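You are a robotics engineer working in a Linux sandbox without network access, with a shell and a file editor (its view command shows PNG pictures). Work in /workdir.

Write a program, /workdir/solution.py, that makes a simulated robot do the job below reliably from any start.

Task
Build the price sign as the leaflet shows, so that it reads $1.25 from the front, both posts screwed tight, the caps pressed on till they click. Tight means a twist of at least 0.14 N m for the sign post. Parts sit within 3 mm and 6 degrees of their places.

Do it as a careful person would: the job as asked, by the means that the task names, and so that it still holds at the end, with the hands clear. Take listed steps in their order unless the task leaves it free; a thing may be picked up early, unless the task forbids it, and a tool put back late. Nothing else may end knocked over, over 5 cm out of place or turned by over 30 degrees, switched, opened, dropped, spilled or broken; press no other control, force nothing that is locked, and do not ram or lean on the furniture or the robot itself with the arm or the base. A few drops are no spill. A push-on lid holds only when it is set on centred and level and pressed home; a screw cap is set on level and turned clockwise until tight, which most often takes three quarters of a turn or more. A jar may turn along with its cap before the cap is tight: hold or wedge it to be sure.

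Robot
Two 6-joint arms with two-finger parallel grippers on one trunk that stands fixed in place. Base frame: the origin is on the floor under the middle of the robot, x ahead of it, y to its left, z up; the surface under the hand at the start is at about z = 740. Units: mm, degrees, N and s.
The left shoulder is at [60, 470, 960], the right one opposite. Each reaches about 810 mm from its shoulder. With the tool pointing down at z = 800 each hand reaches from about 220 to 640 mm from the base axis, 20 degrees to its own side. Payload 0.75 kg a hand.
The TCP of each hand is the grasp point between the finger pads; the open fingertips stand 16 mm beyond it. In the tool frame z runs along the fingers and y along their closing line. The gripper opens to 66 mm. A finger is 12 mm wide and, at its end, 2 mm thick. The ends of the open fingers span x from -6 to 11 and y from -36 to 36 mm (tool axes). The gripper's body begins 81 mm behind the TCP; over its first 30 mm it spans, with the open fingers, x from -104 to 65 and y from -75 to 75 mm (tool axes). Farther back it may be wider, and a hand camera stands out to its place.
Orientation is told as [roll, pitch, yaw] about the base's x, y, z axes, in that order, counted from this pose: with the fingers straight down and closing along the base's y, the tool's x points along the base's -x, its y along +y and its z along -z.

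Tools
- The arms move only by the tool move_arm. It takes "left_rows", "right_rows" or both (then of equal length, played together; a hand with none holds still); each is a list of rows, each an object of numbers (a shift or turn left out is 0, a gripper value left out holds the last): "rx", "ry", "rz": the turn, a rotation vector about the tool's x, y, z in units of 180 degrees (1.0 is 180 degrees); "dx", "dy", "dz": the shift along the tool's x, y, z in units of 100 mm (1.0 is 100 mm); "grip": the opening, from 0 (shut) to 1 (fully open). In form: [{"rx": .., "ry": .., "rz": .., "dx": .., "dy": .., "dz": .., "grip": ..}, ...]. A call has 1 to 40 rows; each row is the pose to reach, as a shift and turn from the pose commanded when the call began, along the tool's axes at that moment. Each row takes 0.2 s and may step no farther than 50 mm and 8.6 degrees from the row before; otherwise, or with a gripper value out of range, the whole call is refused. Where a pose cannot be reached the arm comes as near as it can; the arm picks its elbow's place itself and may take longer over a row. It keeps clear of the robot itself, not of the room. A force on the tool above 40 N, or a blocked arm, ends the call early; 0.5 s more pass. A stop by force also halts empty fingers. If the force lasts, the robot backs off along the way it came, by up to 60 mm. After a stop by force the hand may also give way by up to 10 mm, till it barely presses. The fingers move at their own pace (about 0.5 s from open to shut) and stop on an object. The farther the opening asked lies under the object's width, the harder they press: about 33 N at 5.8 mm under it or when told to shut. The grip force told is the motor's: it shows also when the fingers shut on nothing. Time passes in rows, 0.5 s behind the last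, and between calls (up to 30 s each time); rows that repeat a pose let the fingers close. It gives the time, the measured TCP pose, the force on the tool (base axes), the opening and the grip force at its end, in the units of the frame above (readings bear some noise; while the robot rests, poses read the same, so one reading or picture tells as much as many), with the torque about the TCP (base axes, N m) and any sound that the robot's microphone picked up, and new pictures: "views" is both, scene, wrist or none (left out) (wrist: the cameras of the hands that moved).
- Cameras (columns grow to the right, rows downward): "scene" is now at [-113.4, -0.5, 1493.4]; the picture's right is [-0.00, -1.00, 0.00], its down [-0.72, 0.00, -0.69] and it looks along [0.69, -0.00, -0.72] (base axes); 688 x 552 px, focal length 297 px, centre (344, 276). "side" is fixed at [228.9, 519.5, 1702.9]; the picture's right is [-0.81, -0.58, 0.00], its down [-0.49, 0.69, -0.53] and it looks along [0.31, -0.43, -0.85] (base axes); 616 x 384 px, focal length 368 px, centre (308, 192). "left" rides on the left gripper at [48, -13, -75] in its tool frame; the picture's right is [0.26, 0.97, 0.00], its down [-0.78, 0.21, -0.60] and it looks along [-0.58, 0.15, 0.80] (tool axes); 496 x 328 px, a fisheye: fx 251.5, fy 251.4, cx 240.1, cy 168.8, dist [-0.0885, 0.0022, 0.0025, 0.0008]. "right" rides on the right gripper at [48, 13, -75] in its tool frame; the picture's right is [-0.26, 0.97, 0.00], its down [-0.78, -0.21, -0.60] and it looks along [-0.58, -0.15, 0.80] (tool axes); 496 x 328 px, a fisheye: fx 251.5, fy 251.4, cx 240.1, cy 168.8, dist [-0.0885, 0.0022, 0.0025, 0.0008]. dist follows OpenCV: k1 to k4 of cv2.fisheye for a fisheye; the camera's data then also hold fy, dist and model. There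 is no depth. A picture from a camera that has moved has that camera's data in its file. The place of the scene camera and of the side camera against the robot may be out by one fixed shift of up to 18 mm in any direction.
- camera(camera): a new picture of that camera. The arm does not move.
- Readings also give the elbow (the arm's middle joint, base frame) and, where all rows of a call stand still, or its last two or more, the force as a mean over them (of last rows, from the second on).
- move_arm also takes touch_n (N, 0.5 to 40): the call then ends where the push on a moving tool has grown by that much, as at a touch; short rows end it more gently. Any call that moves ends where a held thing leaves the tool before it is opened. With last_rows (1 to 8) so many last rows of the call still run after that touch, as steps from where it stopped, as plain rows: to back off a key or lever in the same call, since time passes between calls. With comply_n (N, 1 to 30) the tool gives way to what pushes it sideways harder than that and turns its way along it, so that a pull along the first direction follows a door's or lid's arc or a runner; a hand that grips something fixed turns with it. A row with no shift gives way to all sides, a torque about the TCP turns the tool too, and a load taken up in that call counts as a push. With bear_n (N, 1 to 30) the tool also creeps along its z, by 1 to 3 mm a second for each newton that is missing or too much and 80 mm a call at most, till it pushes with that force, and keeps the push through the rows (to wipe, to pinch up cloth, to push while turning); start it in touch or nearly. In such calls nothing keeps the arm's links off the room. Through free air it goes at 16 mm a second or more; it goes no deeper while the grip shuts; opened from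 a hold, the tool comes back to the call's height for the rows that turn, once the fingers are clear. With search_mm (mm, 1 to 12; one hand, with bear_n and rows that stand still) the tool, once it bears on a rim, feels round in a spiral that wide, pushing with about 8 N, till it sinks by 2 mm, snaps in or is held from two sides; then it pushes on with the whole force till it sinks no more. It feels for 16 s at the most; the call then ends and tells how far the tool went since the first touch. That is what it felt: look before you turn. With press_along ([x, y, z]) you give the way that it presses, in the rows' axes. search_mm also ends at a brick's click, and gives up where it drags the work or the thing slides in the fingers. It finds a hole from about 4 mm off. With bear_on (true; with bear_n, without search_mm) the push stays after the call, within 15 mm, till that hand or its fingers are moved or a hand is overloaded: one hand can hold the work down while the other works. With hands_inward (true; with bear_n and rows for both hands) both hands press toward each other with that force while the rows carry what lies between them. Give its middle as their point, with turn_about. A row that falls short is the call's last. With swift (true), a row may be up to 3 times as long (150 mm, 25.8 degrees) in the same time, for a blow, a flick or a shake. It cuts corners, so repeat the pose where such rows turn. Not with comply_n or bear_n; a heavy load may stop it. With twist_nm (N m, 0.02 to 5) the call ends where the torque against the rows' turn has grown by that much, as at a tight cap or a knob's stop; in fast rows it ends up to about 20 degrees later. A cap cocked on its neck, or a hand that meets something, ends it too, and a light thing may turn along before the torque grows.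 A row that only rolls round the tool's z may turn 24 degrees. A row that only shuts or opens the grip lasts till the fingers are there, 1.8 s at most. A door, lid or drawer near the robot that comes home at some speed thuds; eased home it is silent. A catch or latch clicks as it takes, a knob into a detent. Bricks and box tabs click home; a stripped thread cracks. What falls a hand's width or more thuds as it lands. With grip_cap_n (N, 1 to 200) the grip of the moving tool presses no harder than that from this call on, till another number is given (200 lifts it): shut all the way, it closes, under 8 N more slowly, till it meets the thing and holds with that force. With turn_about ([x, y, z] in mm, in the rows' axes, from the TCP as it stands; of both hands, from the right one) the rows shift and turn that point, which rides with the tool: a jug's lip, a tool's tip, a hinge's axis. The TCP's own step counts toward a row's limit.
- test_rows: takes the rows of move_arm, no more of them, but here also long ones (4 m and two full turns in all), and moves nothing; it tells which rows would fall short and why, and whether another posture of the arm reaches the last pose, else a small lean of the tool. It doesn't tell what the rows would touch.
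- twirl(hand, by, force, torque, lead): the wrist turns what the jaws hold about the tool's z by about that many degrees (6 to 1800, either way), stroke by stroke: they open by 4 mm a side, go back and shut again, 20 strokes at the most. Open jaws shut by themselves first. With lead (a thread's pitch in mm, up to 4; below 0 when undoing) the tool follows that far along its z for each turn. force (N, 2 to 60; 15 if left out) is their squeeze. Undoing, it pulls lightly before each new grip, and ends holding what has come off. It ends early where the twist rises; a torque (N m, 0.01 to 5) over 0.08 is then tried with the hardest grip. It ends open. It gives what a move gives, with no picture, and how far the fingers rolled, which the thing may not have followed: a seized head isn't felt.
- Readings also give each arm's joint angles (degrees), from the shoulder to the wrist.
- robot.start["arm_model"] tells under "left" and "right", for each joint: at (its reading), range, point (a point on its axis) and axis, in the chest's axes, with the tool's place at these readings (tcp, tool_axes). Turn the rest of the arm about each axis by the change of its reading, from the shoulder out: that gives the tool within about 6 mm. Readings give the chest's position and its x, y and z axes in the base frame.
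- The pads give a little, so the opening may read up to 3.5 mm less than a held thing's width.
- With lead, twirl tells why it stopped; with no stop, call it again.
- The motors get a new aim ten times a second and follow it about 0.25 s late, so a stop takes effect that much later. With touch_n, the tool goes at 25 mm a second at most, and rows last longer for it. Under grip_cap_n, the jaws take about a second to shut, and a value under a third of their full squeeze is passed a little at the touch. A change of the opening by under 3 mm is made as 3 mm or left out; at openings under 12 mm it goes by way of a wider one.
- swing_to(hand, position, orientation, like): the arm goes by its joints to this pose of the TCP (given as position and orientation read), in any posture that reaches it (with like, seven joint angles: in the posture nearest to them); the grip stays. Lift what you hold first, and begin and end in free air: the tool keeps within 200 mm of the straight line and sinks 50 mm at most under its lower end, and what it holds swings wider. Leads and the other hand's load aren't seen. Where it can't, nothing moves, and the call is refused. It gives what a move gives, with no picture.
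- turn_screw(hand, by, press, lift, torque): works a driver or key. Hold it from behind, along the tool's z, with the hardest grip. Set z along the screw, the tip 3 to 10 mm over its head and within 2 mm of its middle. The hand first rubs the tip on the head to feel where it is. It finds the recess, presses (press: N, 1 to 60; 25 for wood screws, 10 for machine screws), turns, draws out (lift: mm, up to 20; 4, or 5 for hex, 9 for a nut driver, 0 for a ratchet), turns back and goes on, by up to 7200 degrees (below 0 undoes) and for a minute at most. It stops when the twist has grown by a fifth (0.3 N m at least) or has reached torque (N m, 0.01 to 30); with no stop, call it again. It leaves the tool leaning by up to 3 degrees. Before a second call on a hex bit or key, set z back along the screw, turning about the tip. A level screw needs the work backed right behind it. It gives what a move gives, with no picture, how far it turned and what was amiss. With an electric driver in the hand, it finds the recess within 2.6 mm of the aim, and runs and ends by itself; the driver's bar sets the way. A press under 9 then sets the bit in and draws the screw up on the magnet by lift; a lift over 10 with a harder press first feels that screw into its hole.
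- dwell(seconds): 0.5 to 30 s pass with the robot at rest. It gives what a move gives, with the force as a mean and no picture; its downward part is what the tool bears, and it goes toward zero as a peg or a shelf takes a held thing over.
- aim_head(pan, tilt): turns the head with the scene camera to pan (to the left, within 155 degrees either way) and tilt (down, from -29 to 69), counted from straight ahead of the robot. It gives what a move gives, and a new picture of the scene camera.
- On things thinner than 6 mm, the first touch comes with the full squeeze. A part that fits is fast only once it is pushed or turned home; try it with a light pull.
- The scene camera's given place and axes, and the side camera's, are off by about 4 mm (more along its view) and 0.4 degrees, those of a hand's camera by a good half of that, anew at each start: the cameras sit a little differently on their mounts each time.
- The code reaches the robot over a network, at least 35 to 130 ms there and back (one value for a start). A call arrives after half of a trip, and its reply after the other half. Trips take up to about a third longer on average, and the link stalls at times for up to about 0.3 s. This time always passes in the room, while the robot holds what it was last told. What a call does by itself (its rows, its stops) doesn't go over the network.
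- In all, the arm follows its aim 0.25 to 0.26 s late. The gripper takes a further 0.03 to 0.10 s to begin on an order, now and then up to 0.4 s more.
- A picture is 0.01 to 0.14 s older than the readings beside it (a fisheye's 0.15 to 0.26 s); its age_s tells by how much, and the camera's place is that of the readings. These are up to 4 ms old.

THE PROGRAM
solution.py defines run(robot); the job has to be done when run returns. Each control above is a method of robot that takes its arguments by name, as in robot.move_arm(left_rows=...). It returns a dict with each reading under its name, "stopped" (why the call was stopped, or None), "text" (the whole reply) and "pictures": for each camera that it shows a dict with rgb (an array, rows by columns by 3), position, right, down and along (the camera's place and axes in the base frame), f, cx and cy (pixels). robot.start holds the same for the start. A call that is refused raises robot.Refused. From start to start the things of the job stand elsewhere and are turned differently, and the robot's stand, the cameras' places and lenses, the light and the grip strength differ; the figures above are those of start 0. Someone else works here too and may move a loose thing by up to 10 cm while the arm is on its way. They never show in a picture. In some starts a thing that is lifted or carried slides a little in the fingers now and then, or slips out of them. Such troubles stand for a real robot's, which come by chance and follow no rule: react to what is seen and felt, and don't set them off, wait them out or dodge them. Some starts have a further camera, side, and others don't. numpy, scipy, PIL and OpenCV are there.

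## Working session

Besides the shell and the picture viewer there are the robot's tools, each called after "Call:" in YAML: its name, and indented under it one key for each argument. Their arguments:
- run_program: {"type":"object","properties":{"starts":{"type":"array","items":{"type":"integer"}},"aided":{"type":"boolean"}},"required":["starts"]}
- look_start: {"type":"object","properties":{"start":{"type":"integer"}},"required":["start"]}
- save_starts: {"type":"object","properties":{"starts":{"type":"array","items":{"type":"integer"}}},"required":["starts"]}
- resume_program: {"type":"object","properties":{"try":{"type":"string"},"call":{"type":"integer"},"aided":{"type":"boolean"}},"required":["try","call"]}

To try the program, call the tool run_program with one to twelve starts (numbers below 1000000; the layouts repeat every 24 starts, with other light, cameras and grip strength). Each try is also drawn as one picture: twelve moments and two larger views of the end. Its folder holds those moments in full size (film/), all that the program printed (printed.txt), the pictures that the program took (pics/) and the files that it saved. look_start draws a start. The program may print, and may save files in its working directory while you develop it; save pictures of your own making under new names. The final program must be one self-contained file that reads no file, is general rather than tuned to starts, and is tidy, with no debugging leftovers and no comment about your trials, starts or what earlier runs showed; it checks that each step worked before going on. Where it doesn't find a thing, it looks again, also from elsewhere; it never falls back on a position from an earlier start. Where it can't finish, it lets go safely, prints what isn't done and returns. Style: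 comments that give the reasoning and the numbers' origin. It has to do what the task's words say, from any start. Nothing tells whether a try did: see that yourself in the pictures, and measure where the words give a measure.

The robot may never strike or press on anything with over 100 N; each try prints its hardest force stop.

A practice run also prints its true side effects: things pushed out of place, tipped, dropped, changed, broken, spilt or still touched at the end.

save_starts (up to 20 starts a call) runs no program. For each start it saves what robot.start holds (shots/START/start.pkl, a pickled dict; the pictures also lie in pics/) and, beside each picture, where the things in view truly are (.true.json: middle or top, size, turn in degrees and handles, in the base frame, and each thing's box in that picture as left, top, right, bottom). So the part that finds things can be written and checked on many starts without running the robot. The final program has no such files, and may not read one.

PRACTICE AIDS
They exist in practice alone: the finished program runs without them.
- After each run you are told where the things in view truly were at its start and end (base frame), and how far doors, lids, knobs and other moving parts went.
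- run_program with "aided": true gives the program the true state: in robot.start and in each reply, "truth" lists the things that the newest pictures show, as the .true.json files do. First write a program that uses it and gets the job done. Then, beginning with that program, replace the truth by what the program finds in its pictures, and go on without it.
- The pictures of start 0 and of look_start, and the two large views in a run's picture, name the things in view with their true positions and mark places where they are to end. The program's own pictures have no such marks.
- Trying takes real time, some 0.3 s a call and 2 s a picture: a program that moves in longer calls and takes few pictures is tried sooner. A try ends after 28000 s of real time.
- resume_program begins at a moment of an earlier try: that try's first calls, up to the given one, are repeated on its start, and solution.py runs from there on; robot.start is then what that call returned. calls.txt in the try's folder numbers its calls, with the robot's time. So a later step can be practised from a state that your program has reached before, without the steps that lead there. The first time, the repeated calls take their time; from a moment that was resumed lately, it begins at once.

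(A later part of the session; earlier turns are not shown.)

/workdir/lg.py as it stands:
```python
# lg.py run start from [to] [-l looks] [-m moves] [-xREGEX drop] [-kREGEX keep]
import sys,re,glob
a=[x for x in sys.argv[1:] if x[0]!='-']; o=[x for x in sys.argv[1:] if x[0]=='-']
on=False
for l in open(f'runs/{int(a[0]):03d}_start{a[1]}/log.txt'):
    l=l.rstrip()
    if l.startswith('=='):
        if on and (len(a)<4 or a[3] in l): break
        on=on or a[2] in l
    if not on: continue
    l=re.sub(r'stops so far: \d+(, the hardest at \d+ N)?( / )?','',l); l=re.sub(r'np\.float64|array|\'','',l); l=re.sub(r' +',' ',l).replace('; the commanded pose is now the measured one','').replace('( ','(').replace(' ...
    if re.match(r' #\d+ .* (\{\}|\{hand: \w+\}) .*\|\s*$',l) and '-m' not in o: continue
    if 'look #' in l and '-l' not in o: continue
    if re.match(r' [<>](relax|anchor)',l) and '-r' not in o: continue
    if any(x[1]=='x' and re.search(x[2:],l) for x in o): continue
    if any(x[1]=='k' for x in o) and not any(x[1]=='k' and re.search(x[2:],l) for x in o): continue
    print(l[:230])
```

```bash
cd /workdir && cat src/i_finding.py src/h_room.py
```

```text
# ---------------------------------------------------------------------------
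# Finding things: colours say where a thing may be, its edges whether it is there.
# ---------------------------------------------------------------------------

# The table between the robot's deck, the leaflets, the neighbouring kit and the wall.
TABLE_GRID = np.array(list(itertools.product(np.arange(205, 745, 4.0), np.arange(-480, 700, 4.0), [TABLE])))


def likeness(view, camera):
    """For each stuff a picture that tells from 0 to 1 how much a pixel looks like it.
    Colours count against the table's, which takes out the light's strength and cast."""
    pixels = view.project(carry(inverse(camera.pose), TABLE_GRID[::23]))
    u, v = np.round(pixels[view.sees(pixels)]).astype(int).T
    smooth = cv2.GaussianBlur(view.rgb, (0, 0), 0.8) + 8
    table = smooth[v, u][smooth[v, u, 0] > 1.1 * smooth[v, u, 2]]  # wood is the only large thing redder than blue
    r, g, b = np.log(smooth / (np.median(table, 0) if len(table) else 128)).transpose(2, 0, 1)
    blue, red, yellow = ramp(b - r, 0.65, 0.95), ramp(r - g, 0.25, 0.55), ramp(g - b, 0.3, 0.6)
    grey = np.maximum(ramp(b - r, 0.1, 0.25) * ramp(-r, 0.1, 0.3), ramp(-g, 0.55, 0.85))
    return {BLUE: blue, RED: red, YELLOW: yellow, WHITE: ramp(b, 0.2, 0.4) * (1 - blue), DARK: grey * (1 - blue) * (1 - red)}


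def covered(view, camera, small, large):
    """The pixels on which these solids are seen, with a margin."""
    mask, back = np.zeros((view.height, view.width), np.uint8), inverse(camera.pose)
    for shape, place in small:
        points = carry(back @ place, shape.skin)
        points = points[unit(points)[:, 2] > 0.3]
        if len(points):
            cv2.fillConvexPoly(mask, cv2.convexHull(np.round(view.project(points)).astype(np.int32)), 1)
    rows, columns = np.mgrid[0:view.height:4, 0:view.width:4]
    far = view.rays(np.c_[columns.ravel(), rows.ravel()] + 1.5) * 2000
    for shape, place in large:
        there = inverse(back @ place)
        hidden = shape.hides(there[:3, 3], carry(there, far), 0).reshape(rows.shape)
        mask |= np.kron(hidden, np.ones((4, 4), np.uint8))[:view.height, :view.width]
    return (cv2.dilate(mask, np.ones((5, 5), np.uint8)) > 0) | ~view.usable


UNSEEN = 0.3  # what a hidden point counts, between the 0 of a wrong look and the 1 of the right one


def peaks(scores, places, most):
    """The best few (score, place) that lie apart."""
    found = []
    while len(found) < most and scores.max(initial=0) > 0.42:
        found.append((scores.max(), places[scores.argmax()]))
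        scores = np.where(length(places - found[-1][1]) < 25, 0, scores)
    return found


def colour_sightings(view, camera, like, hidden, points, rests, grid, most):
    """The few (score, pose) at which a thing's points fall best on its colour. rests are the ways in which
    it may lie at the origin, grid the places to try."""
    back = inverse(camera.pose)
    image = cv2.GaussianBlur(np.where(hidden, UNSEEN, like).astype(np.float32), (0, 0), 0.8)
    wide = cv2.dilate(image, np.ones((7, 7), np.uint8))

    def values(image, P):
        P = carry(back, P)
        return np.where(P[..., 2] > 20, view.sample(image, view.project(P)), UNSEEN).mean(1)

    found, kept = [], []
    for rest in rests:
        turned = carry(rest, points)
        places = grid[np.concatenate([values(wide, part[:, None] + turned[:6]) > 0.5 for part in np.array_split(grid, 4)])]
        if len(places):
            places = places[::len(places) // 8000 + 1]
            found += [(score, shifted(rest, at)) for score, at in peaks(values(image, places[:, None] + turned), places, most)]
    for score, place in sorted(found, key=lambda item: -item[0]):
        if len(kept) < most and all(length(carry(place, points) - carry(other, points)).mean() > 12 for _, other in kept):
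            kept.append((score, place))
    return kept


def post_sightings(view, camera, hidden, grid, most):
    """Chrome has no colour of its own: the few (score, pose) at which a post's sides fall best on edges."""
    level = np.log(cv2.GaussianBlur(view.rgb, (0, 0), 0.7) + 12)
    du, dv = (cv2.Sobel(level, cv2.CV_32F, *order, scale=1 / 8) for order in ((1, 0), (0, 1)))
    # For each of twelve directions, where an edge runs that way rather than across it.
    edges = np.array([cv2.dilate(ramp(length(c * du + s * dv) - 1.5 * length(c * dv - s * du), 0.005, 0.04), np.ones((2, 2)))
                      for c, s in zip(np.cos(np.arange(12) * np.pi / 12), np.sin(np.arange(12) * np.pi / 12))])
    edges[:, hidden] = UNSEEN
    back = inverse(camera.pose)
    grid = grid[view.sees(view.project(carry(back, grid + 20 * UP))) & (carry(back, grid)[:, 2] > 20)]
    side, scores = unit(np.cross(UP, grid - camera.pose[:3, 3])), np.zeros(len(grid))
    rows = SHAPES["post"].rounds[::4, 2:4]
    for radius, z in rows:
        ends = [view.project(carry(back, grid + s * radius * side + z * UP)) for s in (-1, 1)]
        direction = np.round(np.arctan2(*(ends[1] - ends[0]).T[::-1]) * 12 / np.pi).astype(int) % 12
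        for u, v in (np.ceil(end).astype(int).T for end in ends):
            scores += edges[direction, v.clip(0, view.height - 1), u.clip(0, view.width - 1)] / (2 * len(rows))
    return [(score, pose(at)) for score, at in peaks(scores, grid, most)]


def scattered(points):
    return np.random.default_rng(0).permutation(points)[:90]


def turns(angles, rest=pose()):
    return [pose(R=rot_z(angle)) @ rest for angle in angles]


# For each kind: its stuff, points that show this stuff, and how it may stand on the table.
# The rack and the stand, which face the robot, are known by the plain rims of the tiles and of the red card in them.
LOOKS = {
    "rack": (YELLOW, scattered([np.add(at, (0.84 * x, -3, z)) for kind, at in CONTENTS["rack"]
                                for x in (SHAPES[kind].low[0], SHAPES[kind].high[0]) for z in range(18, 72, 9)]),
             turns(range(-130, -49, 4))),
    "stand": (RED, scattered([(x, 20, z) for x in range(-88, 89, 11)
                              for z in (21 if abs(x) > 70 else 74 - 14 * (x / 95) ** 2, 81 - 14 * (x / 95) ** 2)]),
              turns(range(-130, -49, 8))),
    "base": (BLUE, scattered(SHAPES["base"].skin * 0.96), turns(range(0, 180, 4))),
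    "tile rail": (DARK, scattered(SHAPES["tile rail"].skin * (1, 0.8, 0.9)), turns(range(0, 180, 3))),
    "grooved rail": (DARK, scattered(SHAPES["grooved rail"].skin * (1, 0.8, 0.9)), turns(range(0, 180, 3))),
    "cap": (RED, scattered(SHAPES["cap"].skin * 0.8), turns([0])),
    "post": (CHROME, None, None),
}
# The stuffs for which each kind could be taken.
MISTAKEN = {"base": (DARK,), "rack": (DARK,), "stand": (DARK,), "tile rail": (DARK, CHROME),
            "grooved rail": (DARK, CHROME), "tile": (YELLOW, DARK, CHROME), "point tile": (YELLOW, DARK, CHROME),
            "cap": (RED,), "header card": (RED, WHITE, DARK), "foot card": (WHITE, DARK), "post": ()}
# Slots that tell the base's front from its back, and the tile rail from the grooved one: points in the
# slots, and the steps from there to points that are plain on either.
MARKS = {"base": ([(x, FOOT_SLOT_Y, BASE_TOP - 1) for x in range(-14, 15, 4)], [(0, -2 * FOOT_SLOT_Y, 0)]),
         "tile rail": ([(x, 0, 19) for x in (-86, -80, -74, -4, 4, 74, 80, 86)], [(0, -7.5, 1), (0, 7.5, 1)])}


def in_sight(view, camera, points, hiders):
    """The pixels of points in the room, and which of them the picture shows."""
    P = carry(inverse(camera.pose), points)
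    pixels = view.project(P)
    seen = (P[:, 2] > 5) & view.sees(pixels)
    for shape, place in hiders:
        back = inverse(place)
        seen[seen] = ~shape.hides(carry(back, camera.pose[:3, 3]), carry(back, points[seen]), 0.5)
    return pixels, seen


def slot_contrast(view, camera, kind, place, hiders):
    """How much darker, as a logarithm, a base's or rail's marks are than plain; None if they are hidden."""
    points, steps = MARKS["base" if kind == "base" else "tile rail"]
    points = np.add(points, (0, 0, 2 * (kind == "grooved rail")))
    levels, seen = [], True
    for step in [(0, 0, 0)] + steps:
        pixels, shown = in_sight(view, camera, carry(place, points + step), hiders)
        levels.append(np.log(view.sample(view.rgb, pixels[None])[0].mean(1) + 8))
        seen = seen & shown
    return float(np.mean((np.mean(levels[1:], 0) - levels[0])[seen])) if np.sum(seen) >= 4 else None


# The middle lines of the price's characters, in mm on a tile's face.
STROKES = {"$": [(7, 11), (4, 16), (-3, 16), (-7, 11), (-5, 5), (5, -5), (7, -11), (3, -16), (-4, -16), (-7, -11)],
           "1": [(-4, 12), (3, 17), (3, -18)],
           "2": [(-7, 10), (-4, 17), (3, 17), (7, 11), (5, 3), (-6, -13), (-7, -17), (8, -17)],
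           "5": [(7, 17), (-6, 17), (-6, 1), (0, 5), (6, 1), (7, -10), (3, -17), (-3, -17), (-7, -10)]}


def read_tile(view, camera, tile, hiders):
    """How well a tile's face matches each character; nothing if the face is hidden."""
    x, z = np.meshgrid(np.arange(-16, 17.0), np.arange(69, 13, -1.0))
    points = carry(tile.pose, np.c_[x.ravel(), np.full(x.size, -TILE_THICK / 2), z.ravel()])
    pixels, seen = in_sight(view, camera, points, hiders)
    if seen.mean() < 0.95:
        return {}
    level = np.log(view.sample(view.rgb, pixels.reshape(*x.shape, 2))[..., 0] + 8)
    ink, scores = (np.percentile(level, 85, axis=1, keepdims=True) - level).astype(np.float32), {}
    for sign, stroke in STROKES.items():
        glyph = cv2.polylines(np.zeros((48, 26), np.float32), [np.array(stroke) * (1, -1) + (13, 24)], False, 1, 3)
        scores[sign] = cv2.matchTemplate(ink, cv2.GaussianBlur(glyph, (0, 0), 1.3), cv2.TM_CCOEFF_NORMED).max()
    return scores


STATION_HEIGHT = 995.0  # the fingers then pass 90 mm above the tallest loose thing
SWEEP = [np.array([x, y, TABLE]) for x in (540.0, 360.0) for y in (300.0, 100.0, -100.0, -300.0, 500.0)]


class Finding(Room):
    def __init__(self, robot):
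        super().__init__(robot)
        self.head, self.views = None, []

    def expect(self, kind):
        """A thing of the kit that is yet to be found."""
        body = self.add(kind, pose(), np.zeros(6))
        body.lost = True
        for part, at in CONTENTS.get(kind, ()):
            self.add(part, pose(at), sigmas((2, 1, 0.6) if kind == "stand" else (0.5, 0.4, 0.3), (1.5, 0.4, 0.5)), body)
        return body

    def overview(self):
        view = View(self.robot.camera(camera="scene")["pictures"]["scene"])
        if self.head is None:
            self.head = self.belief.add(Body("camera", view.given), sigmas(9.0, 0.4))
        return view, self.head

    def lay(self, body, place, shift, angle):
        """The body lies on the table at place, give or take so many mm and degrees."""
        self.belief.put(body, None, place, np.zeros(6))
        self.belief.loosen(body, on_table(body, shift, angle))

    def sightings(self, body, view, camera):
        stuff, points, rests = LOOKS[body.kind]
        known = [other for other in self.bodies if not other.missing]
        small = [(other.shape, other.pose) for other in known if stuff in MISTAKEN[other.kind]]
        small += [solid for arm in self.arms.values() if arm is not camera.parent for solid in arm.solids()]
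        hidden = covered(view, camera, small, FIXTURES + [(NEIGHBOUR_KIT, rack.pose) for rack in known if rack.kind == "rack"])
        if stuff == CHROME:
            grid = TABLE_GRID
            for other in known:
                at, shape = carry(inverse(other.pose), grid), other.shape
                grid = grid[np.any((at < shape.low - 9) | (at > shape.high + 9), 1)]
            return post_sightings(view, camera, hidden, grid, 8)
        view.likeness = view.likeness or likeness(view, camera)
        return colour_sightings(view, camera, view.likeness[stuff], hidden, points, rests, TABLE_GRID, 5)

    def search(self, body, view, camera):
        """Looks for a lost body all over one picture."""
        hiders, shape = self.hiders(camera, body, True), FILLED.get(body.kind)
        old, finds = (body.parent, body.place), []
        facing = body.pose[:3, 0] if self.riders(body) else None
        for score, place in self.sightings(body, view, camera):
            self.lay(body, place, *((15.0, 6.0) if body.kind == "stand" else (5.0, 3.0)))
            match = self.belief.match(view, camera, body, hiders, shape=shape)
            # A far cap is too small for its edges to tell; chrome, which has only edges, must show them well.
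            share = match.share if match else score * (body.kind == "cap")
            if share > (0.76 if body.kind == "post" else 0.5) and share + score > 1.1:
                place = place @ nudge(match.moved) if match else place
                if body.kind == "base" and facing is not None:  # what is built on it may hide its slot
                    place = place @ pose(R=rot_z(180 * (place[:3, 0] @ facing < 0)))
                else:
                    place = self.made_out(body, place, view, camera, hiders)
                finds += [] if place is None else [(share + score, place)]
        if not finds:
            self.belief.put(body, *old, sigmas(3.0, 3.0))
            body.lost = True
            return False
        place = max(finds, key=lambda find: find[0])[1]
        body.place, body.checked = place, False
        self.lay(body, standing(*place[:2, 3], yaw_of(place)), 10.0 + length(place[:3, 3] - camera.pose[:3, 3]) / 200, 2.5)
        match = self.belief.match(view, camera, body, hiders, shape=shape)
        if match and match.share > 0.5:
            self.belief.accept(match, camera, body)
        return True

    def made_out(self, body, place, view, camera, hiders):
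        """The pose of a find, a base's turned to have its slot in front; None if the find stands in another thing
        or is the other rail."""
        others = [(other.shape, other.pose) for other in self.bodies if not other.missing and not other.rides_on(body)]
        if clearance([(body.shape, place)], others, 1) < -4:
            return None
        if body.kind != "base" and not body.kind.endswith("rail"):
            return place
        contrast = slot_contrast(view, camera, body.kind, place, hiders)
        if contrast is None:
            return None
        if body.kind == "base":
            return place @ pose(R=rot_z(180 * (contrast < 0))) if abs(contrast) > 0.15 else None
        # The tile rail's slots are darker by 0.7 and more; the grooved rail is plain there to within 0.1.
        return place if (contrast > 0.35) == (body.kind == "tile rail") else None

    def review(self, views):
        """Fits all that the pictures (view, camera) show, and notes which loose things are no longer where they were.
        Gives for each body in view the best share of its outline that was found."""
        shares, plain = {}, set()
        for view, camera in views:
            for body, match in self.study(view, camera).items():
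< truncated lines 267-278 >
...in arms]
        return self.review(self.views)

    def search_all(self, views):
        for kind in LOOKS:
            for body in self.all(kind):
                # The red card would pass for a cap.
                if body.lost and not (kind == "cap" and self.all("stand")[0].lost):
                    any(self.search(body, *view) for view in views)

    def peer(self, point, tried, yaws=range(-120, 121, 30)):
        """Looks down on a point between a hand's fingers, from a place that is not among those tried for it."""
        options = []
        for arm, yaw, ahead in itertools.product(self.arms.values(), yaws, (140, 70, 200)):
            at = point[:2] - ahead * rot_z(yaw)[:2, 0]
            for height in (STATION_HEIGHT, STATION_HEIGHT + 60):
                q = arm.aim(pose((*at, height), tool_axes(yaw)), 1)
                new = min([length(at - old) for aim, old in tried if length(aim - point) < 60] + [160])
                if reserve(q) > 5 and new > 60:
                    cost = (np.abs(q - arm.q).max() / 90 + abs(ahead - 140) / 100 + (height - STATION_HEIGHT) / 50
                            + 3 * bool(arm.held) - new / 60)
                    options.append((cost, at, arm, q))
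        for _, at, arm, q in sorted(options, key=lambda option: option[0]):
            if self.room(arm, q, self.obstacles(arm, other_arm=False), 25) >= 25:
                tried.append((point, at))
                self.travel(arm, q, None if arm.held else FULL_OPENING)
                return self.look(arm)
        self.views = []
        return {}

    def find(self, patience):
        """Looks from ever more places until all loose things are found and have been seen from close by."""
        tried, swept, misses, overviewed = [], [], collections.Counter(), False
        for _ in range(patience):
            self.search_all(self.views)
            doubtful = [body for body in self.bodies if body.parent is None and (body.lost or not body.checked)]
            if not doubtful:
                return
            # Posts first, since the arms keep clear only of those that they know.
            body = min(doubtful, key=lambda body: (body.lost, body.kind != "post"))
            if not body.lost:
                share = self.peer(body.pose[:3, 3], tried).get(body, 0.0)
                misses[body] += 1
                if not body.checked and misses[body] % 3 == 0:
                    body.checked, body.lost = share > 0.5, share <= 0.5
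            elif not overviewed:
                for arm in self.arms.values():
                    self.withdraw(arm)
                self.views, overviewed = [self.overview()], True
            else:
                # Where it was seen last, then ever farther from there.
                last = body.pose[:3, 3] * (1, 1, 0) + TABLE * UP
                points = SWEEP + [last] * int(last[0] > 0)
                swept.append(min(points, key=lambda point: length(point - last) * (last[0] > 0)
                                 + 250 * sum(length(point - old) < 1 for old in swept)))
                self.peer(swept[-1], tried)

    def read_tiles(self, rack):
        """The tile for each character of the price."""
        tiles, tried, read = self.all("tile"), [], {}
        for x in (0, -50, 50, 0, -50, 50):
            facing = int(yaw_of(rack.pose)) + 90
            shares = self.peer(carry(rack.pose, (x, 30, 0)), tried, (facing, facing - 20, facing + 20))
            for (view, camera), tile in itertools.product(self.views, tiles):
                scores = read_tile(view, camera, tile, self.hiders(camera, tile)) if shares.get(tile, 0) > 0.6 else {}
                sign = max(scores, key=scores.get, default=None)
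                # The right character matches by about 0.9, the most similar wrong one by 0.75.
                if sign and scores[sign] > read.get(sign, (0.82, None))[0]:
                    read[sign] = scores[sign], tile
            if len({tile for _, tile in read.values()}) == len(STROKES):
                return {".": self.all("point tile")[0], **{sign: tile for sign, (_, tile) in read.items()}}
        raise Stuck("the tiles cannot be read")


# ---------------------------------------------------------------------------
# The room: what is in the way, free paths, and looking.
# ---------------------------------------------------------------------------

# The robot's own deck, the wall on the left at its nearest, and the leaflets that lean back behind the kit.
FIXTURES = [(Shape().block((-400, 185), (-700, 700), (600, 835), 60), pose()),
            (Shape().block((-400, 1100), (648, 800), (600, 1600), 200), pose()),
            (Shape().solid([(x, y, z) for x, z in ((748, TABLE), (1000, TABLE), (880, 1015), (1000, 1015))
                            for y in (-280, 400)], 60), pose())]
NEIGHBOUR_KIT = Shape().block((270, 1000), (-330, 330), (0, 150), 60)  # in the tile rack's frame
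POST_SURROUND = Shape().pillar(0, 0, 40, 0, POST_TOP + 10)
REST = {hand: joints(hand, pose((265, -ROLL_SIGN[hand] * 430, 1040), tool_axes())) for hand in HANDS}


class Room(Rig):
    def __init__(self, robot):
        super().__init__(robot)
        self.bodies = []

    def add(self, kind, place, sigma, parent=None):
        self.bodies.append(self.belief.add(Body(kind, place, parent), sigma))
        return self.bodies[-1]

    def all(self, *kinds):
        return [body for body in self.bodies if body.kind in kinds]

    def obstacles(self, arm, skip=(), wary=False, other_arm=True):
        """What the arm must not touch. Wary, it gives the standing posts, which tip easily, a wide berth."""
        found = FIXTURES + [(NEIGHBOUR_KIT, rack.pose) for rack in self.all("rack")]
        for body in self.bodies:
            if body not in skip and not body.rides_on(arm) and (other_arm or not body.rides_on(self.other(arm))):
                loose_post = wary and body.kind == "post" and body.parent is None
                found.append((POST_SURROUND if loose_post else body.shape, body.pose))
        return found + self.other(arm).solids() if other_arm else found

    def room(self, arm, q, obstacles, far, opening=None, load=True):
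        """The clearance of the arm, and of what it holds, in a posture."""
        solids = arm.solids(q, opening)
        if load and arm.held is not None:
            solids.append((arm.held.shape, arm.pose_at(q) @ arm.held.place))
        return clearance(solids, obstacles, min(far, above_table(solids)))

    def free(self, arm, path, obstacles, margin, ends):
        """Whether a path of postures keeps the margin; over its ends it may be as tight as they are."""
        tools = [forward(arm.hand, q) for q in path]
        travel = np.cumsum([length((B - A)[:2, 3]) + 2 * length(gap(A, B)[3:]) for A, B in zip(tools[:1] + tools, tools)])
        needed = np.minimum(margin, np.minimum(ends[0] + 0.1 * travel, ends[1] + 0.1 * (travel[-1] - travel)) - 2)
        order = sorted(range(len(path)), key=lambda i: i % 4)
        return all(self.room(arm, path[i], obstacles, margin) >= needed[i] for i in order)

    def route(self, arm, goal, wary):
        """Postures from here to the goal, by way of postures that lift the hand as little as will do."""
        obstacles, margin = self.obstacles(arm, wary=wary), 35 if wary else 14
        ends = [self.room(arm, q, obstacles, margin) for q in (arm.q, goal)]
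        if wary and min(ends) < 0:
            obstacles = self.obstacles(arm)
            ends = [self.room(arm, q, obstacles, margin) for q in (arm.q, goal)]
        # The hand is wide, so it may have to roll before it sets out or after it has arrived.
        detours = (lambda a, b: [], lambda a, b: [np.r_[a[:5], b[5]]], lambda a, b: [np.r_[b[:5], a[5]]])
        for lifts, detour in itertools.product(((40, 80, 130), (40,)), detours):
            up, down = ladder(arm.hand, arm.q, lifts), ladder(arm.hand, goal, lifts)
            for i, j in sorted(itertools.product(range(len(up)), range(len(down))), key=sum):
                path = joint_line(arm.hand, up[:i + 1] + detour(up[i], down[j]) + down[j::-1])
                if self.free(arm, path, obstacles, margin, ends):
                    return path[1:]
        return None

    def travel(self, arm, goal, opening=None, onward=0.0):
        """Goes to a posture or a true tool pose by a free path. The other arm gives way, also for
        the stretch that the tool is to go onward from there."""
        q = arm.aim(goal) if np.ndim(goal) == 2 else goal
        if reserve(q) < -6 or q is None:
            raise Stuck("a pose is out of the %s arm's reach" % arm.hand)
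        self.make_room(arm, [q, joints(arm.hand, forward(arm.hand, q) @ pose((0, 0, onward)))])
        path = self.route(arm, q, True)
        if path is None:
            self.withdraw(self.other(arm))
            path = self.route(arm, q, True) or self.route(arm, q, False)
        if path is None:
            raise Stuck("no free path for the %s arm" % arm.hand)
        stopped = self.follow(arm, path, 150 if arm.held else 200, opening)
        if stopped:
            raise Stuck("the %s arm was stopped: %s" % (arm.hand, stopped))

    def make_room(self, arm, postures):
        other = self.other(arm)
        if any(clearance(arm.solids(q, FULL_OPENING), other.solids(), 40) < 40 for q in postures if q is not None):
            self.withdraw(other)

    def withdraw(self, arm):
        if np.abs(arm.q - REST[arm.hand]).max() < 5:
            return
        path = self.route(arm, REST[arm.hand], True) or self.route(arm, REST[arm.hand], False)
        if path is None or self.follow(arm, path, 200):
            raise Stuck("the %s arm could not withdraw" % arm.hand)

    def picture(self, arm):
        view = View(self.robot.camera(camera=arm.hand)["pictures"][arm.hand])
        mask_fingers(view, arm.camera.place, arm.opening)
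        return view

    def riders(self, body):
        return [other for other in self.bodies if other.parent is body]

    def hiders(self, camera, body, filled=False):
        found = [(other.shape, other.pose) for other in self.bodies
                 if not (other is body or other.missing or filled and other.parent is body)]
        for arm in self.arms.values():
            if arm is not camera.parent:
                found += [solid for solid in arm.solids() if solid[0] is not LENS_SOLID]
        return found + FIXTURES[:1]

    def slack(self, body):
        """How far a body may have been displaced unnoticed, as a covariance."""
        if isinstance(body.parent, Arm):  # flat pads let it slide and turn in their plane
            return spread_about(inverse(body.place), sigmas((3, 0.5, 3), (1, 6, 1)))
        if body.parent is None:
            return on_table(body, 6.0, 3.0)
        return np.diag((sigmas((1.5, 1.0, 2.0), 2.0) if body.play is None else body.play) ** 2)

    def study(self, view, camera):
        """Fits all that a picture shows. Gives the matches."""
        back, matches = inverse(camera.pose), {}
        near = [body for body in self.bodies if not body.missing and length((back @ body.pose)[:3, 3]) < NEAR]
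        # Large, clear things first: once they have placed the camera, small ones are not mistaken.
        near.sort(key=lambda body: FITTING_ORDER.index(body.kind))
        for first_round in (True, False):
            for body in list(near):
                hiders = self.hiders(camera, body)
                match = self.belief.match(view, camera, body, hiders)
                if match and match.reach > 10 and len(self.riders(body)) == len(CONTENTS.get(body.kind, ())) > 0:
                    match = self.belief.match(view, camera, body, self.hiders(camera, body, True), shape=FILLED[body.kind])
                if match is None:
                    if not first_round or matches:
                        near.remove(body)
                    continue
                if first_round and (match.share < 0.7 or match.reach > 10 and len(match.outline.pixels) < 70):
                    continue
                if match.share < 0.68:
                    wider = self.belief.match(view, camera, body, hiders, self.slack(body))
                    if wider and wider.share > max(0.7, match.share + 0.15) and len(wider.outline.pixels) > 30:
                        match = wider
                if match.share >= (SEEN if match.reach <= 10 else 0.6):
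                    self.belief.accept(match, camera, body)
                matches[body] = match
                near.remove(body)
        return matches

    def calibrate_camera(self, arm):
        """The open fingers show how the camera sits on the hand."""
        view = View(self.robot.camera(camera=arm.hand)["pictures"][arm.hand])
        fingers = Shape()
        fingers.edges = np.vstack([FINGER_OUTLINE[side].edges + np.eye(14)[1] * side * arm.opening / 2
                                   for side in (-1, 1)])
        hand = self.belief.add(Body("fingers", pose(), arm), np.zeros(6))
        match = self.belief.match(view, arm.camera, hand, [], shape=fingers)
        if match and match.share > SEEN:
            self.belief.accept(match, arm.camera, hand)


NEAR = 480.0  # farther things are too small in a picture to be measured
SEEN = 0.45  # the share of a thing's outline that has to be found; clutter gives up to about 0.35


def on_table(body, shift, angle):
    """The covariance of a thing that may have slid and turned on the table by so many mm and degrees."""
    upright = body.place[2, 2] > 0.9
    tilt, angle = 0.05 if upright else 2.0, 0.0 if upright and body.kind in ROUND else angle
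    return spread_about(pose(R=body.place[:3, :3].T), sigmas((shift, shift, 0.1 if upright else 1.0), (tilt, tilt, angle)))


FITTING_ORDER = ["base", "rack", "stand", "header card", "tile rail", "grooved rail", "foot card", "tile",
                 "point tile", "cap", "post"]


def above_table(solids):
    return min(np.min(shape.skin @ T[2, :3]) + T[2, 3] for shape, T in solids) - TABLE


def ladder(hand, q, lifts):
    """Ever higher postures: the tool goes straight up, drawn in as far as the arm's reach requires;
    from there on the whole arm swings up."""
    T, rungs = forward(hand, q), [q]
    inward = unit((SHOULDER[hand] - T[:3, 3] + T[:3, 2] * WRIST_TO_TCP) * (1, 1, 0))
    for by in lifts:
        lifted = (joints(hand, shifted(T, by * (UP + share * inward))) for share in (0, 0.25, 0.5))
        rungs += [p for p in lifted if p is not None and reserve(p) >= min(0, reserve(q)) and np.abs(p - q).max() < 100][:1]
    while len(rungs) < 7 and rungs[-1][1] - 8 > LOWEST[1]:
        rungs.append(rungs[-1] - (0, 8, 0, 0, 0, 0))
    return rungs


def joint_line(hand, corners):
    path = [corners[0]]
    for a, b in zip(corners, corners[1:]):
        span = np.abs(b - a) @ (9, 9, 7, 2.5, 3.5, 1.8)  # about how many mm the hand's far points move
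        if span > 1e-6:
            path += list(np.linspace(a, b, int(span / 22) + 2)[1:])
    return path if len(path) > 1 else path * 2
```

```bash
cd /workdir && python lg.py 20 61 "== the foot" | cut -c1-220 | head -70; python t72.py 20 "foot card" 61 | cut -c1-200 | head -40
```

```text
== the foot card #742 t=1120.7 cpu=199
 >take #742 t=1120.7 (left, foot card, ([0., 0., 43.]), 0, 0, est [620.7 320.5 767.4] true@742 [616.0, 320.0, 767.0] yaw -90.0 tilt 0)
 <clasp #752 t=1135.7 (foot card, 2.9, 32.5)
 <take #755 t=1138.6 (2.9, [0.19 0.12 2.75 0.68 1.24 -0.19])
 <watch #757 t=1176.0 (([-67.98, -498.5, 287.77]), ([-0.02, -0.01, -1. ]))
 >enter #761 t=1179.8 left foot card 11.0 3.5
 check_hold #764 [0.54 2.86 15.25 17.69 0.41 0.25] sd [6.28 0.24 1.36] F [0.4, -2.0, 3.5] w 2.9
 slide #765 [1.39 0.29 17.90 18.69 0.03 -0.08] sd F [-6.7, 12.2, 1.3] w 2.9
 check_hold #768 [3.94 0.19 16.39 18.37 -0.93 -0.20] sd [1.71 0.23 1.31] F [-4.6, 12.0, 1.6] w 2.9
 slide #769 [1.13 -0.76 19.42 18.39 -0.20 0.04] sd F [-2.6, 6.0, -2.3] w 2.9
 check_hold #772 [0.29 -0.75 18.51 18.28 -0.43 -0.00] sd [1.62 0.22 1.27] F [-2.2, 6.1, -2.9] w 2.9
 slide #773 [-0.58 -1.94 16.43 18.09 -0.15 -0.58] sd F [-4.5, 8.3, 1.6] w 2.9
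 slide #774 [-1.00 -3.97 11.12 18.02 -0.43 -0.26] sd F [-4.5, 6.2, 7.3] w 2.9
 check_hold #777 [4.82 0.23 7.59 20.71 -5.86 -2.21] sd [3.72 0.43 2.50] F [-5.1, 8.5, 6.6] w 2.9
!! #783 t=1199.7 the foot card: the foot card is not where it was @ slot_foot_card settle is_home confirm
 >get_clear #783 t=1199.7 []
 >peer #787 t=1203.3 [332.48 59.66 743.8 ]
!! #793 t=1210.4 the foot card: the foot card is not where it was @ slot_foot_card placed is_home confirm
 >get_clear #793 t=1210.4 []
 >peer #796 t=1212.3 [333.02 60.19 743.9 ]
!! #802 t=1217.6 the foot card: the foot card is not where it was @ slot_foot_card placed is_home confirm
 >get_clear #802 t=1217.6 []
 >peer #805 t=1219.7 [333.05 60.29 743.91]
!! #811 t=1224.9 the foot card: the foot card is not where it was @ slot_foot_card placed is_home confirm
FAILED the foot card
-- 61 check_hold #777 [4.82 0.23 7.59 20.71 -5.86 -2.21] sd [3.72 0.43 |  card: the foot card is not where it was @ slot_foot_card settle is_ho
   778 bottom [ 1.3 -6.9 16.3] grip [  0.8 -26.   54.8] roll [26.4 -0.7 -0.3] F [-6.0, 9.9, 0.7] w 12.8 []
   779 bottom [  5.3 -25.3  50.9] grip [  4.8 -44.5  89.4] roll [26.5 -0.7 -0.3] F [-7.7, 14.9, -0.4] w 12.8 []
   780 bottom [  5.5 -25.7  50.8] grip [  5.  -44.8  89.3] roll [26.4 -0.6 -0.6] F [1.0, -0.2, 2.6] w 66.1 []
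```

```bash
cd /workdir && ls runs/020_start61/dbg | tail -22 | tr '\n' ' '; cat t41.py; cat t72.py; python lg.py 20 61 "== the foot" "not where" -l | cut -c1-260 | head -40
```

```text
0768_right.jpg 0771_left.jpg 0772_right.jpg 0776_left.jpg 0777_right.jpg 0782_left.jpg 0783_right.jpg 0786_left.jpg 0787_right.jpg 0790_left.jpg 0792_left.jpg 0793_right.jpg 0795_left.jpg 0796_right.jpg 0799_left.jpg 0801_left.jpg 0802_right.jpg 0804_left.jpg 0805_right.jpg 0808_left.jpg 0810_left.jpg 0811_right.jpg import sys, cv2, numpy as np
from dev import sheet
d=sys.argv[1]; ims=[]
import glob
for n in sys.argv[2:]:
    f=glob.glob(f'runs/{d}/dbg/{int(n):04d}_*.jpg')[0]; im=cv2.imread(f); cv2.putText(im,f.split('/')[-1],(5,20),0,.7,(255,255,255),2); ims.append(im)
sheet(ims,2)
# t72.py run from to kind starts: believed pose of held part vs seat at each call after the last look of an entry
from dev import *; exec(source()); import re
run=int(sys.argv[1]); kind=sys.argv[2]
for s in sys.argv[3:]:
    d=f'runs/{run:03d}_start{s}'; L=open(d+'/log.txt').read().split('\n')
    i=max(k for k,l in enumerate(L) if '>enter' in l and kind in l); j=next(k for k in range(i,len(L)) if 'is_home' in L[k] or '!!' in L[k])
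    last=[l for l in L[i:j] if 'check_hold' in l][-1]; n0=int(re.search(r'#(\d+)',last)[1]); n1=int(re.search(r'#(\d+)',L[j])[1]); hand=L[i].split()[3]
    print('--',s,last[:70].strip(),'|',L[j][25:95]); st=None
    for name,kw,r,n in stream(d):
        if name=='note' and kw=='look' and r[0]==n0: st=r[2]
        elif st and name=='move_arm' and n<=n1:
            q0,_,T0,_=st['arms'][hand]; P=[b[1] for b in st['bodies'] if b[0]==kind and b[3]==hand][0]
            T=T0@inverse(forward(hand,q0))@read_pose(r,hand); base=[b[1] for b in st['bodies'] if b[0]=='base'][0]
            top=lambda z: carry(inverse(base)@T@inverse(T0)@P,(0,0,z)).round(1)
            print('  ',n,'bottom',top(0),'grip',top(71 if 'head' in kind else 43),'roll',gap(base,T@inverse(T0)@P)[3:].round(1),'F',r[hand+'_contact_force'],'w',r[hand+'_grip_width'],[l for l in r['text'].split('\n') if 'heard' in l])
        if n>n1+1: break
== the foot card #742 t=1120.7 cpu=199
 >take #742 t=1120.7 (left, foot card, ([0., 0., 43.]), 0, 0, est [620.7 320.5 767.4] true@742 [616.0, 320.0, 767.0] yaw -90.0 tilt 0)
 look #745 l: stand 1.00/152 d2.5, foot 0.90/108 d0.1
 look #748 l: base 0.81/34 d0.7, stand 0.99/105 d0.5, Trail 0.90/14 d0.2, foot 0.91/113 d0.1
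 <clasp #752 t=1135.7 (foot card, 2.9, 32.5)
 look #755 l: base 0.79/77 d0.5, stand 1.00/89 d0.6, Trail 0.82/65 d0.2, Grail 0.75/19 d0.3, foot* 0.90/57 d0.7, tile 0.91/28 d0.4, post 0.80/33 d0.3
 <take #755 t=1138.6 (2.9, [0.19 0.12 2.75 0.68 1.24 -0.19])
 <watch #757 t=1176.0 (([-67.98, -498.5, 287.77]), ([-0.02, -0.01, -1. ]))
 look #759 l: Trail 0.86/133 d1.5, foot* 0.97/57 d2.1, tile 0.96/50 d1.4, pt 0.95/57 d0.2, base 0.61/57 d0.6, rack 0.68/42 d1.2, Grail 0.51/66 d1.2, tile 0.70/35 d0.4
 look #760 r:
 >enter #761 t=1179.8 left foot card 11.0 3.5
 look #763 l: rack 0.80/28 d0.1, Trail 0.84/130 d0.5, foot* 0.99/57 d1.3, tile 0.79/35 d0.5, tile 0.94/50 d0.6, pt 0.83/51 d0.3, base 0.91/52 d4.7, Grail 0.50/29 d0.8
 look #764 r:
 check_hold #764 [0.54 2.86 15.25 17.69 0.41 0.25] sd [6.28 0.24 1.36] F [0.4, -2.0, 3.5] w 2.9
 slide #765 [1.39 0.29 17.90 18.69 0.03 -0.08] sd F [-6.7, 12.2, 1.3] w 2.9
 look #767 l: base 0.91/54 d0.4, rack 0.79/29 d0.3, Grail 0.82/37 d0.5, foot* 0.96/58 d2.4, Trail 0.11/127 d0.6, tile 0.31/35 d0.3, tile 0.86/50 d1.3, pt 0.72/57 d1.2
 look #768 r:
 check_hold #768 [3.94 0.19 16.39 18.37 -0.93 -0.20] sd [1.71 0.23 1.31] F [-4.6, 12.0, 1.6] w 2.9
 slide #769 [1.13 -0.76 19.42 18.39 -0.20 0.04] sd F [-2.6, 6.0, -2.3] w 2.9
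 look #771 l: base 0.91/55 d0.2, rack 0.82/26 d0.9, foot* 0.97/58 d1.4, tile 0.96/41 d1.1, tile 0.86/50 d0.7, pt 0.80/52 d0.6, Trail 0.13/130 d0.2, Grail 0.71/41 d0.6
 look #772 r:
 check_hold #772 [0.29 -0.75 18.51 18.28 -0.43 -0.00] sd [1.62 0.22 1.27] F [-2.2, 6.1, -2.9] w 2.9
 slide #773 [-0.58 -1.94 16.43 18.09 -0.15 -0.58] sd F [-4.5, 8.3, 1.6] w 2.9
 slide #774 [-1.00 -3.97 11.12 18.02 -0.43 -0.26] sd F [-4.5, 6.2, 7.3] w 2.9
 look #776 l: base 1.00/34 d0.9, rack 0.82/26 d0.8, Grail 0.72/36 d0.6, tile 0.92/35 d1.1, tile 0.78/50 d0.6, pt 0.76/51 d0.6, Trail 0.13/137 d0.4, foot* 0.83/44 d8.4
 look #777 r:
 check_hold #777 [4.82 0.23 7.59 20.71 -5.86 -2.21] sd [3.72 0.43 2.50] F [-5.1, 8.5, 6.6] w 2.9
 look #782 l: base 0.82/109 d1.0, Grail 0.79/137 d2.2, tile 0.88/37 d1.2, tile 0.93/43 d0.4, pt 0.72/45 d0.1, rack 0.57/18 d1.2, Trail 0.00/207 d2.2, foot 0.00/103 d0.0, tile 0.83/39 d2.3, tile 0.04/25 d0.6, post 0.14/67 d0.1
 look #783 r:
!! #783 t=1199.7 the foot card: the foot card is not where it was @ slot_foot_card settle is_home confirm
 >get_clear #783 t=1199.7 []
 look #786 l: base 0.80/99 d0.4, rack 0.71/33 d0.5, tile 0.94/34 d0.6, tile 0.89/33 d0.5, tile 0.95/38 d0.4, Trail 0.12/244 d0.5, Grail 0.64/164 d2.0, foot 0.00/95 d0.0, tile 0.61/34 d0.6, pt 0.61/39 d0.1, cap 0.27/22 d0.2, post 0
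 look #787 r:
 >peer #787 t=1203.3 [332.48 59.66 743.8 ]
 look #790 l: head 0.89/141 d4.3, cap 1.00/21 d0.9, cap 0.89/9 d0.8, post 0.91/19 d0.3, post 0.78/43 d0.3, base 0.73/115 d1.1, Trail 0.65/180 d0.1, Grail 0.71/167 d0.3, foot 0.22/46 d2.8, tile 0.53/20 d0.1, tile 0.60/16 d0.0
 look #792 l: base 0.81/118 d0.2, head 0.88/145 d0.2, Grail 0.70/166 d0.2, cap 1.00/20 d0.0, cap 0.90/10 d0.2, post 0.87/20 d0.2, post 0.91/43 d0.2, Trail 0.68/182 d0.1, foot 0.20/45 d2.8, tile 0.47/21 d0.1, tile 0.58/14 d0.0, pt 
 look #793 r:
!! #793 t=1210.4 the foot card: the foot card is not where it was @ slot_foot_card placed is_home confirm
 >get_clear #793 t=1210.4 []
 look #795 l: base 0.80/117 d0.1, head 0.87/148 d0.1, cap 1.00/20 d0.1, cap 0.90/10 d0.1, post 0.95/19 d0.1, post 0.90/43 d0.1, Trail 0.64/182 d0.1, Grail 0.71/167 d0.1, foot 0.19/46 d2.9, tile 0.60/21 d0.1, tile 0.60/14 d0.0
```

```bash
cd /workdir && python t41.py 020_start61 759 760 771 772 776 782
```

```text
(no output)
```

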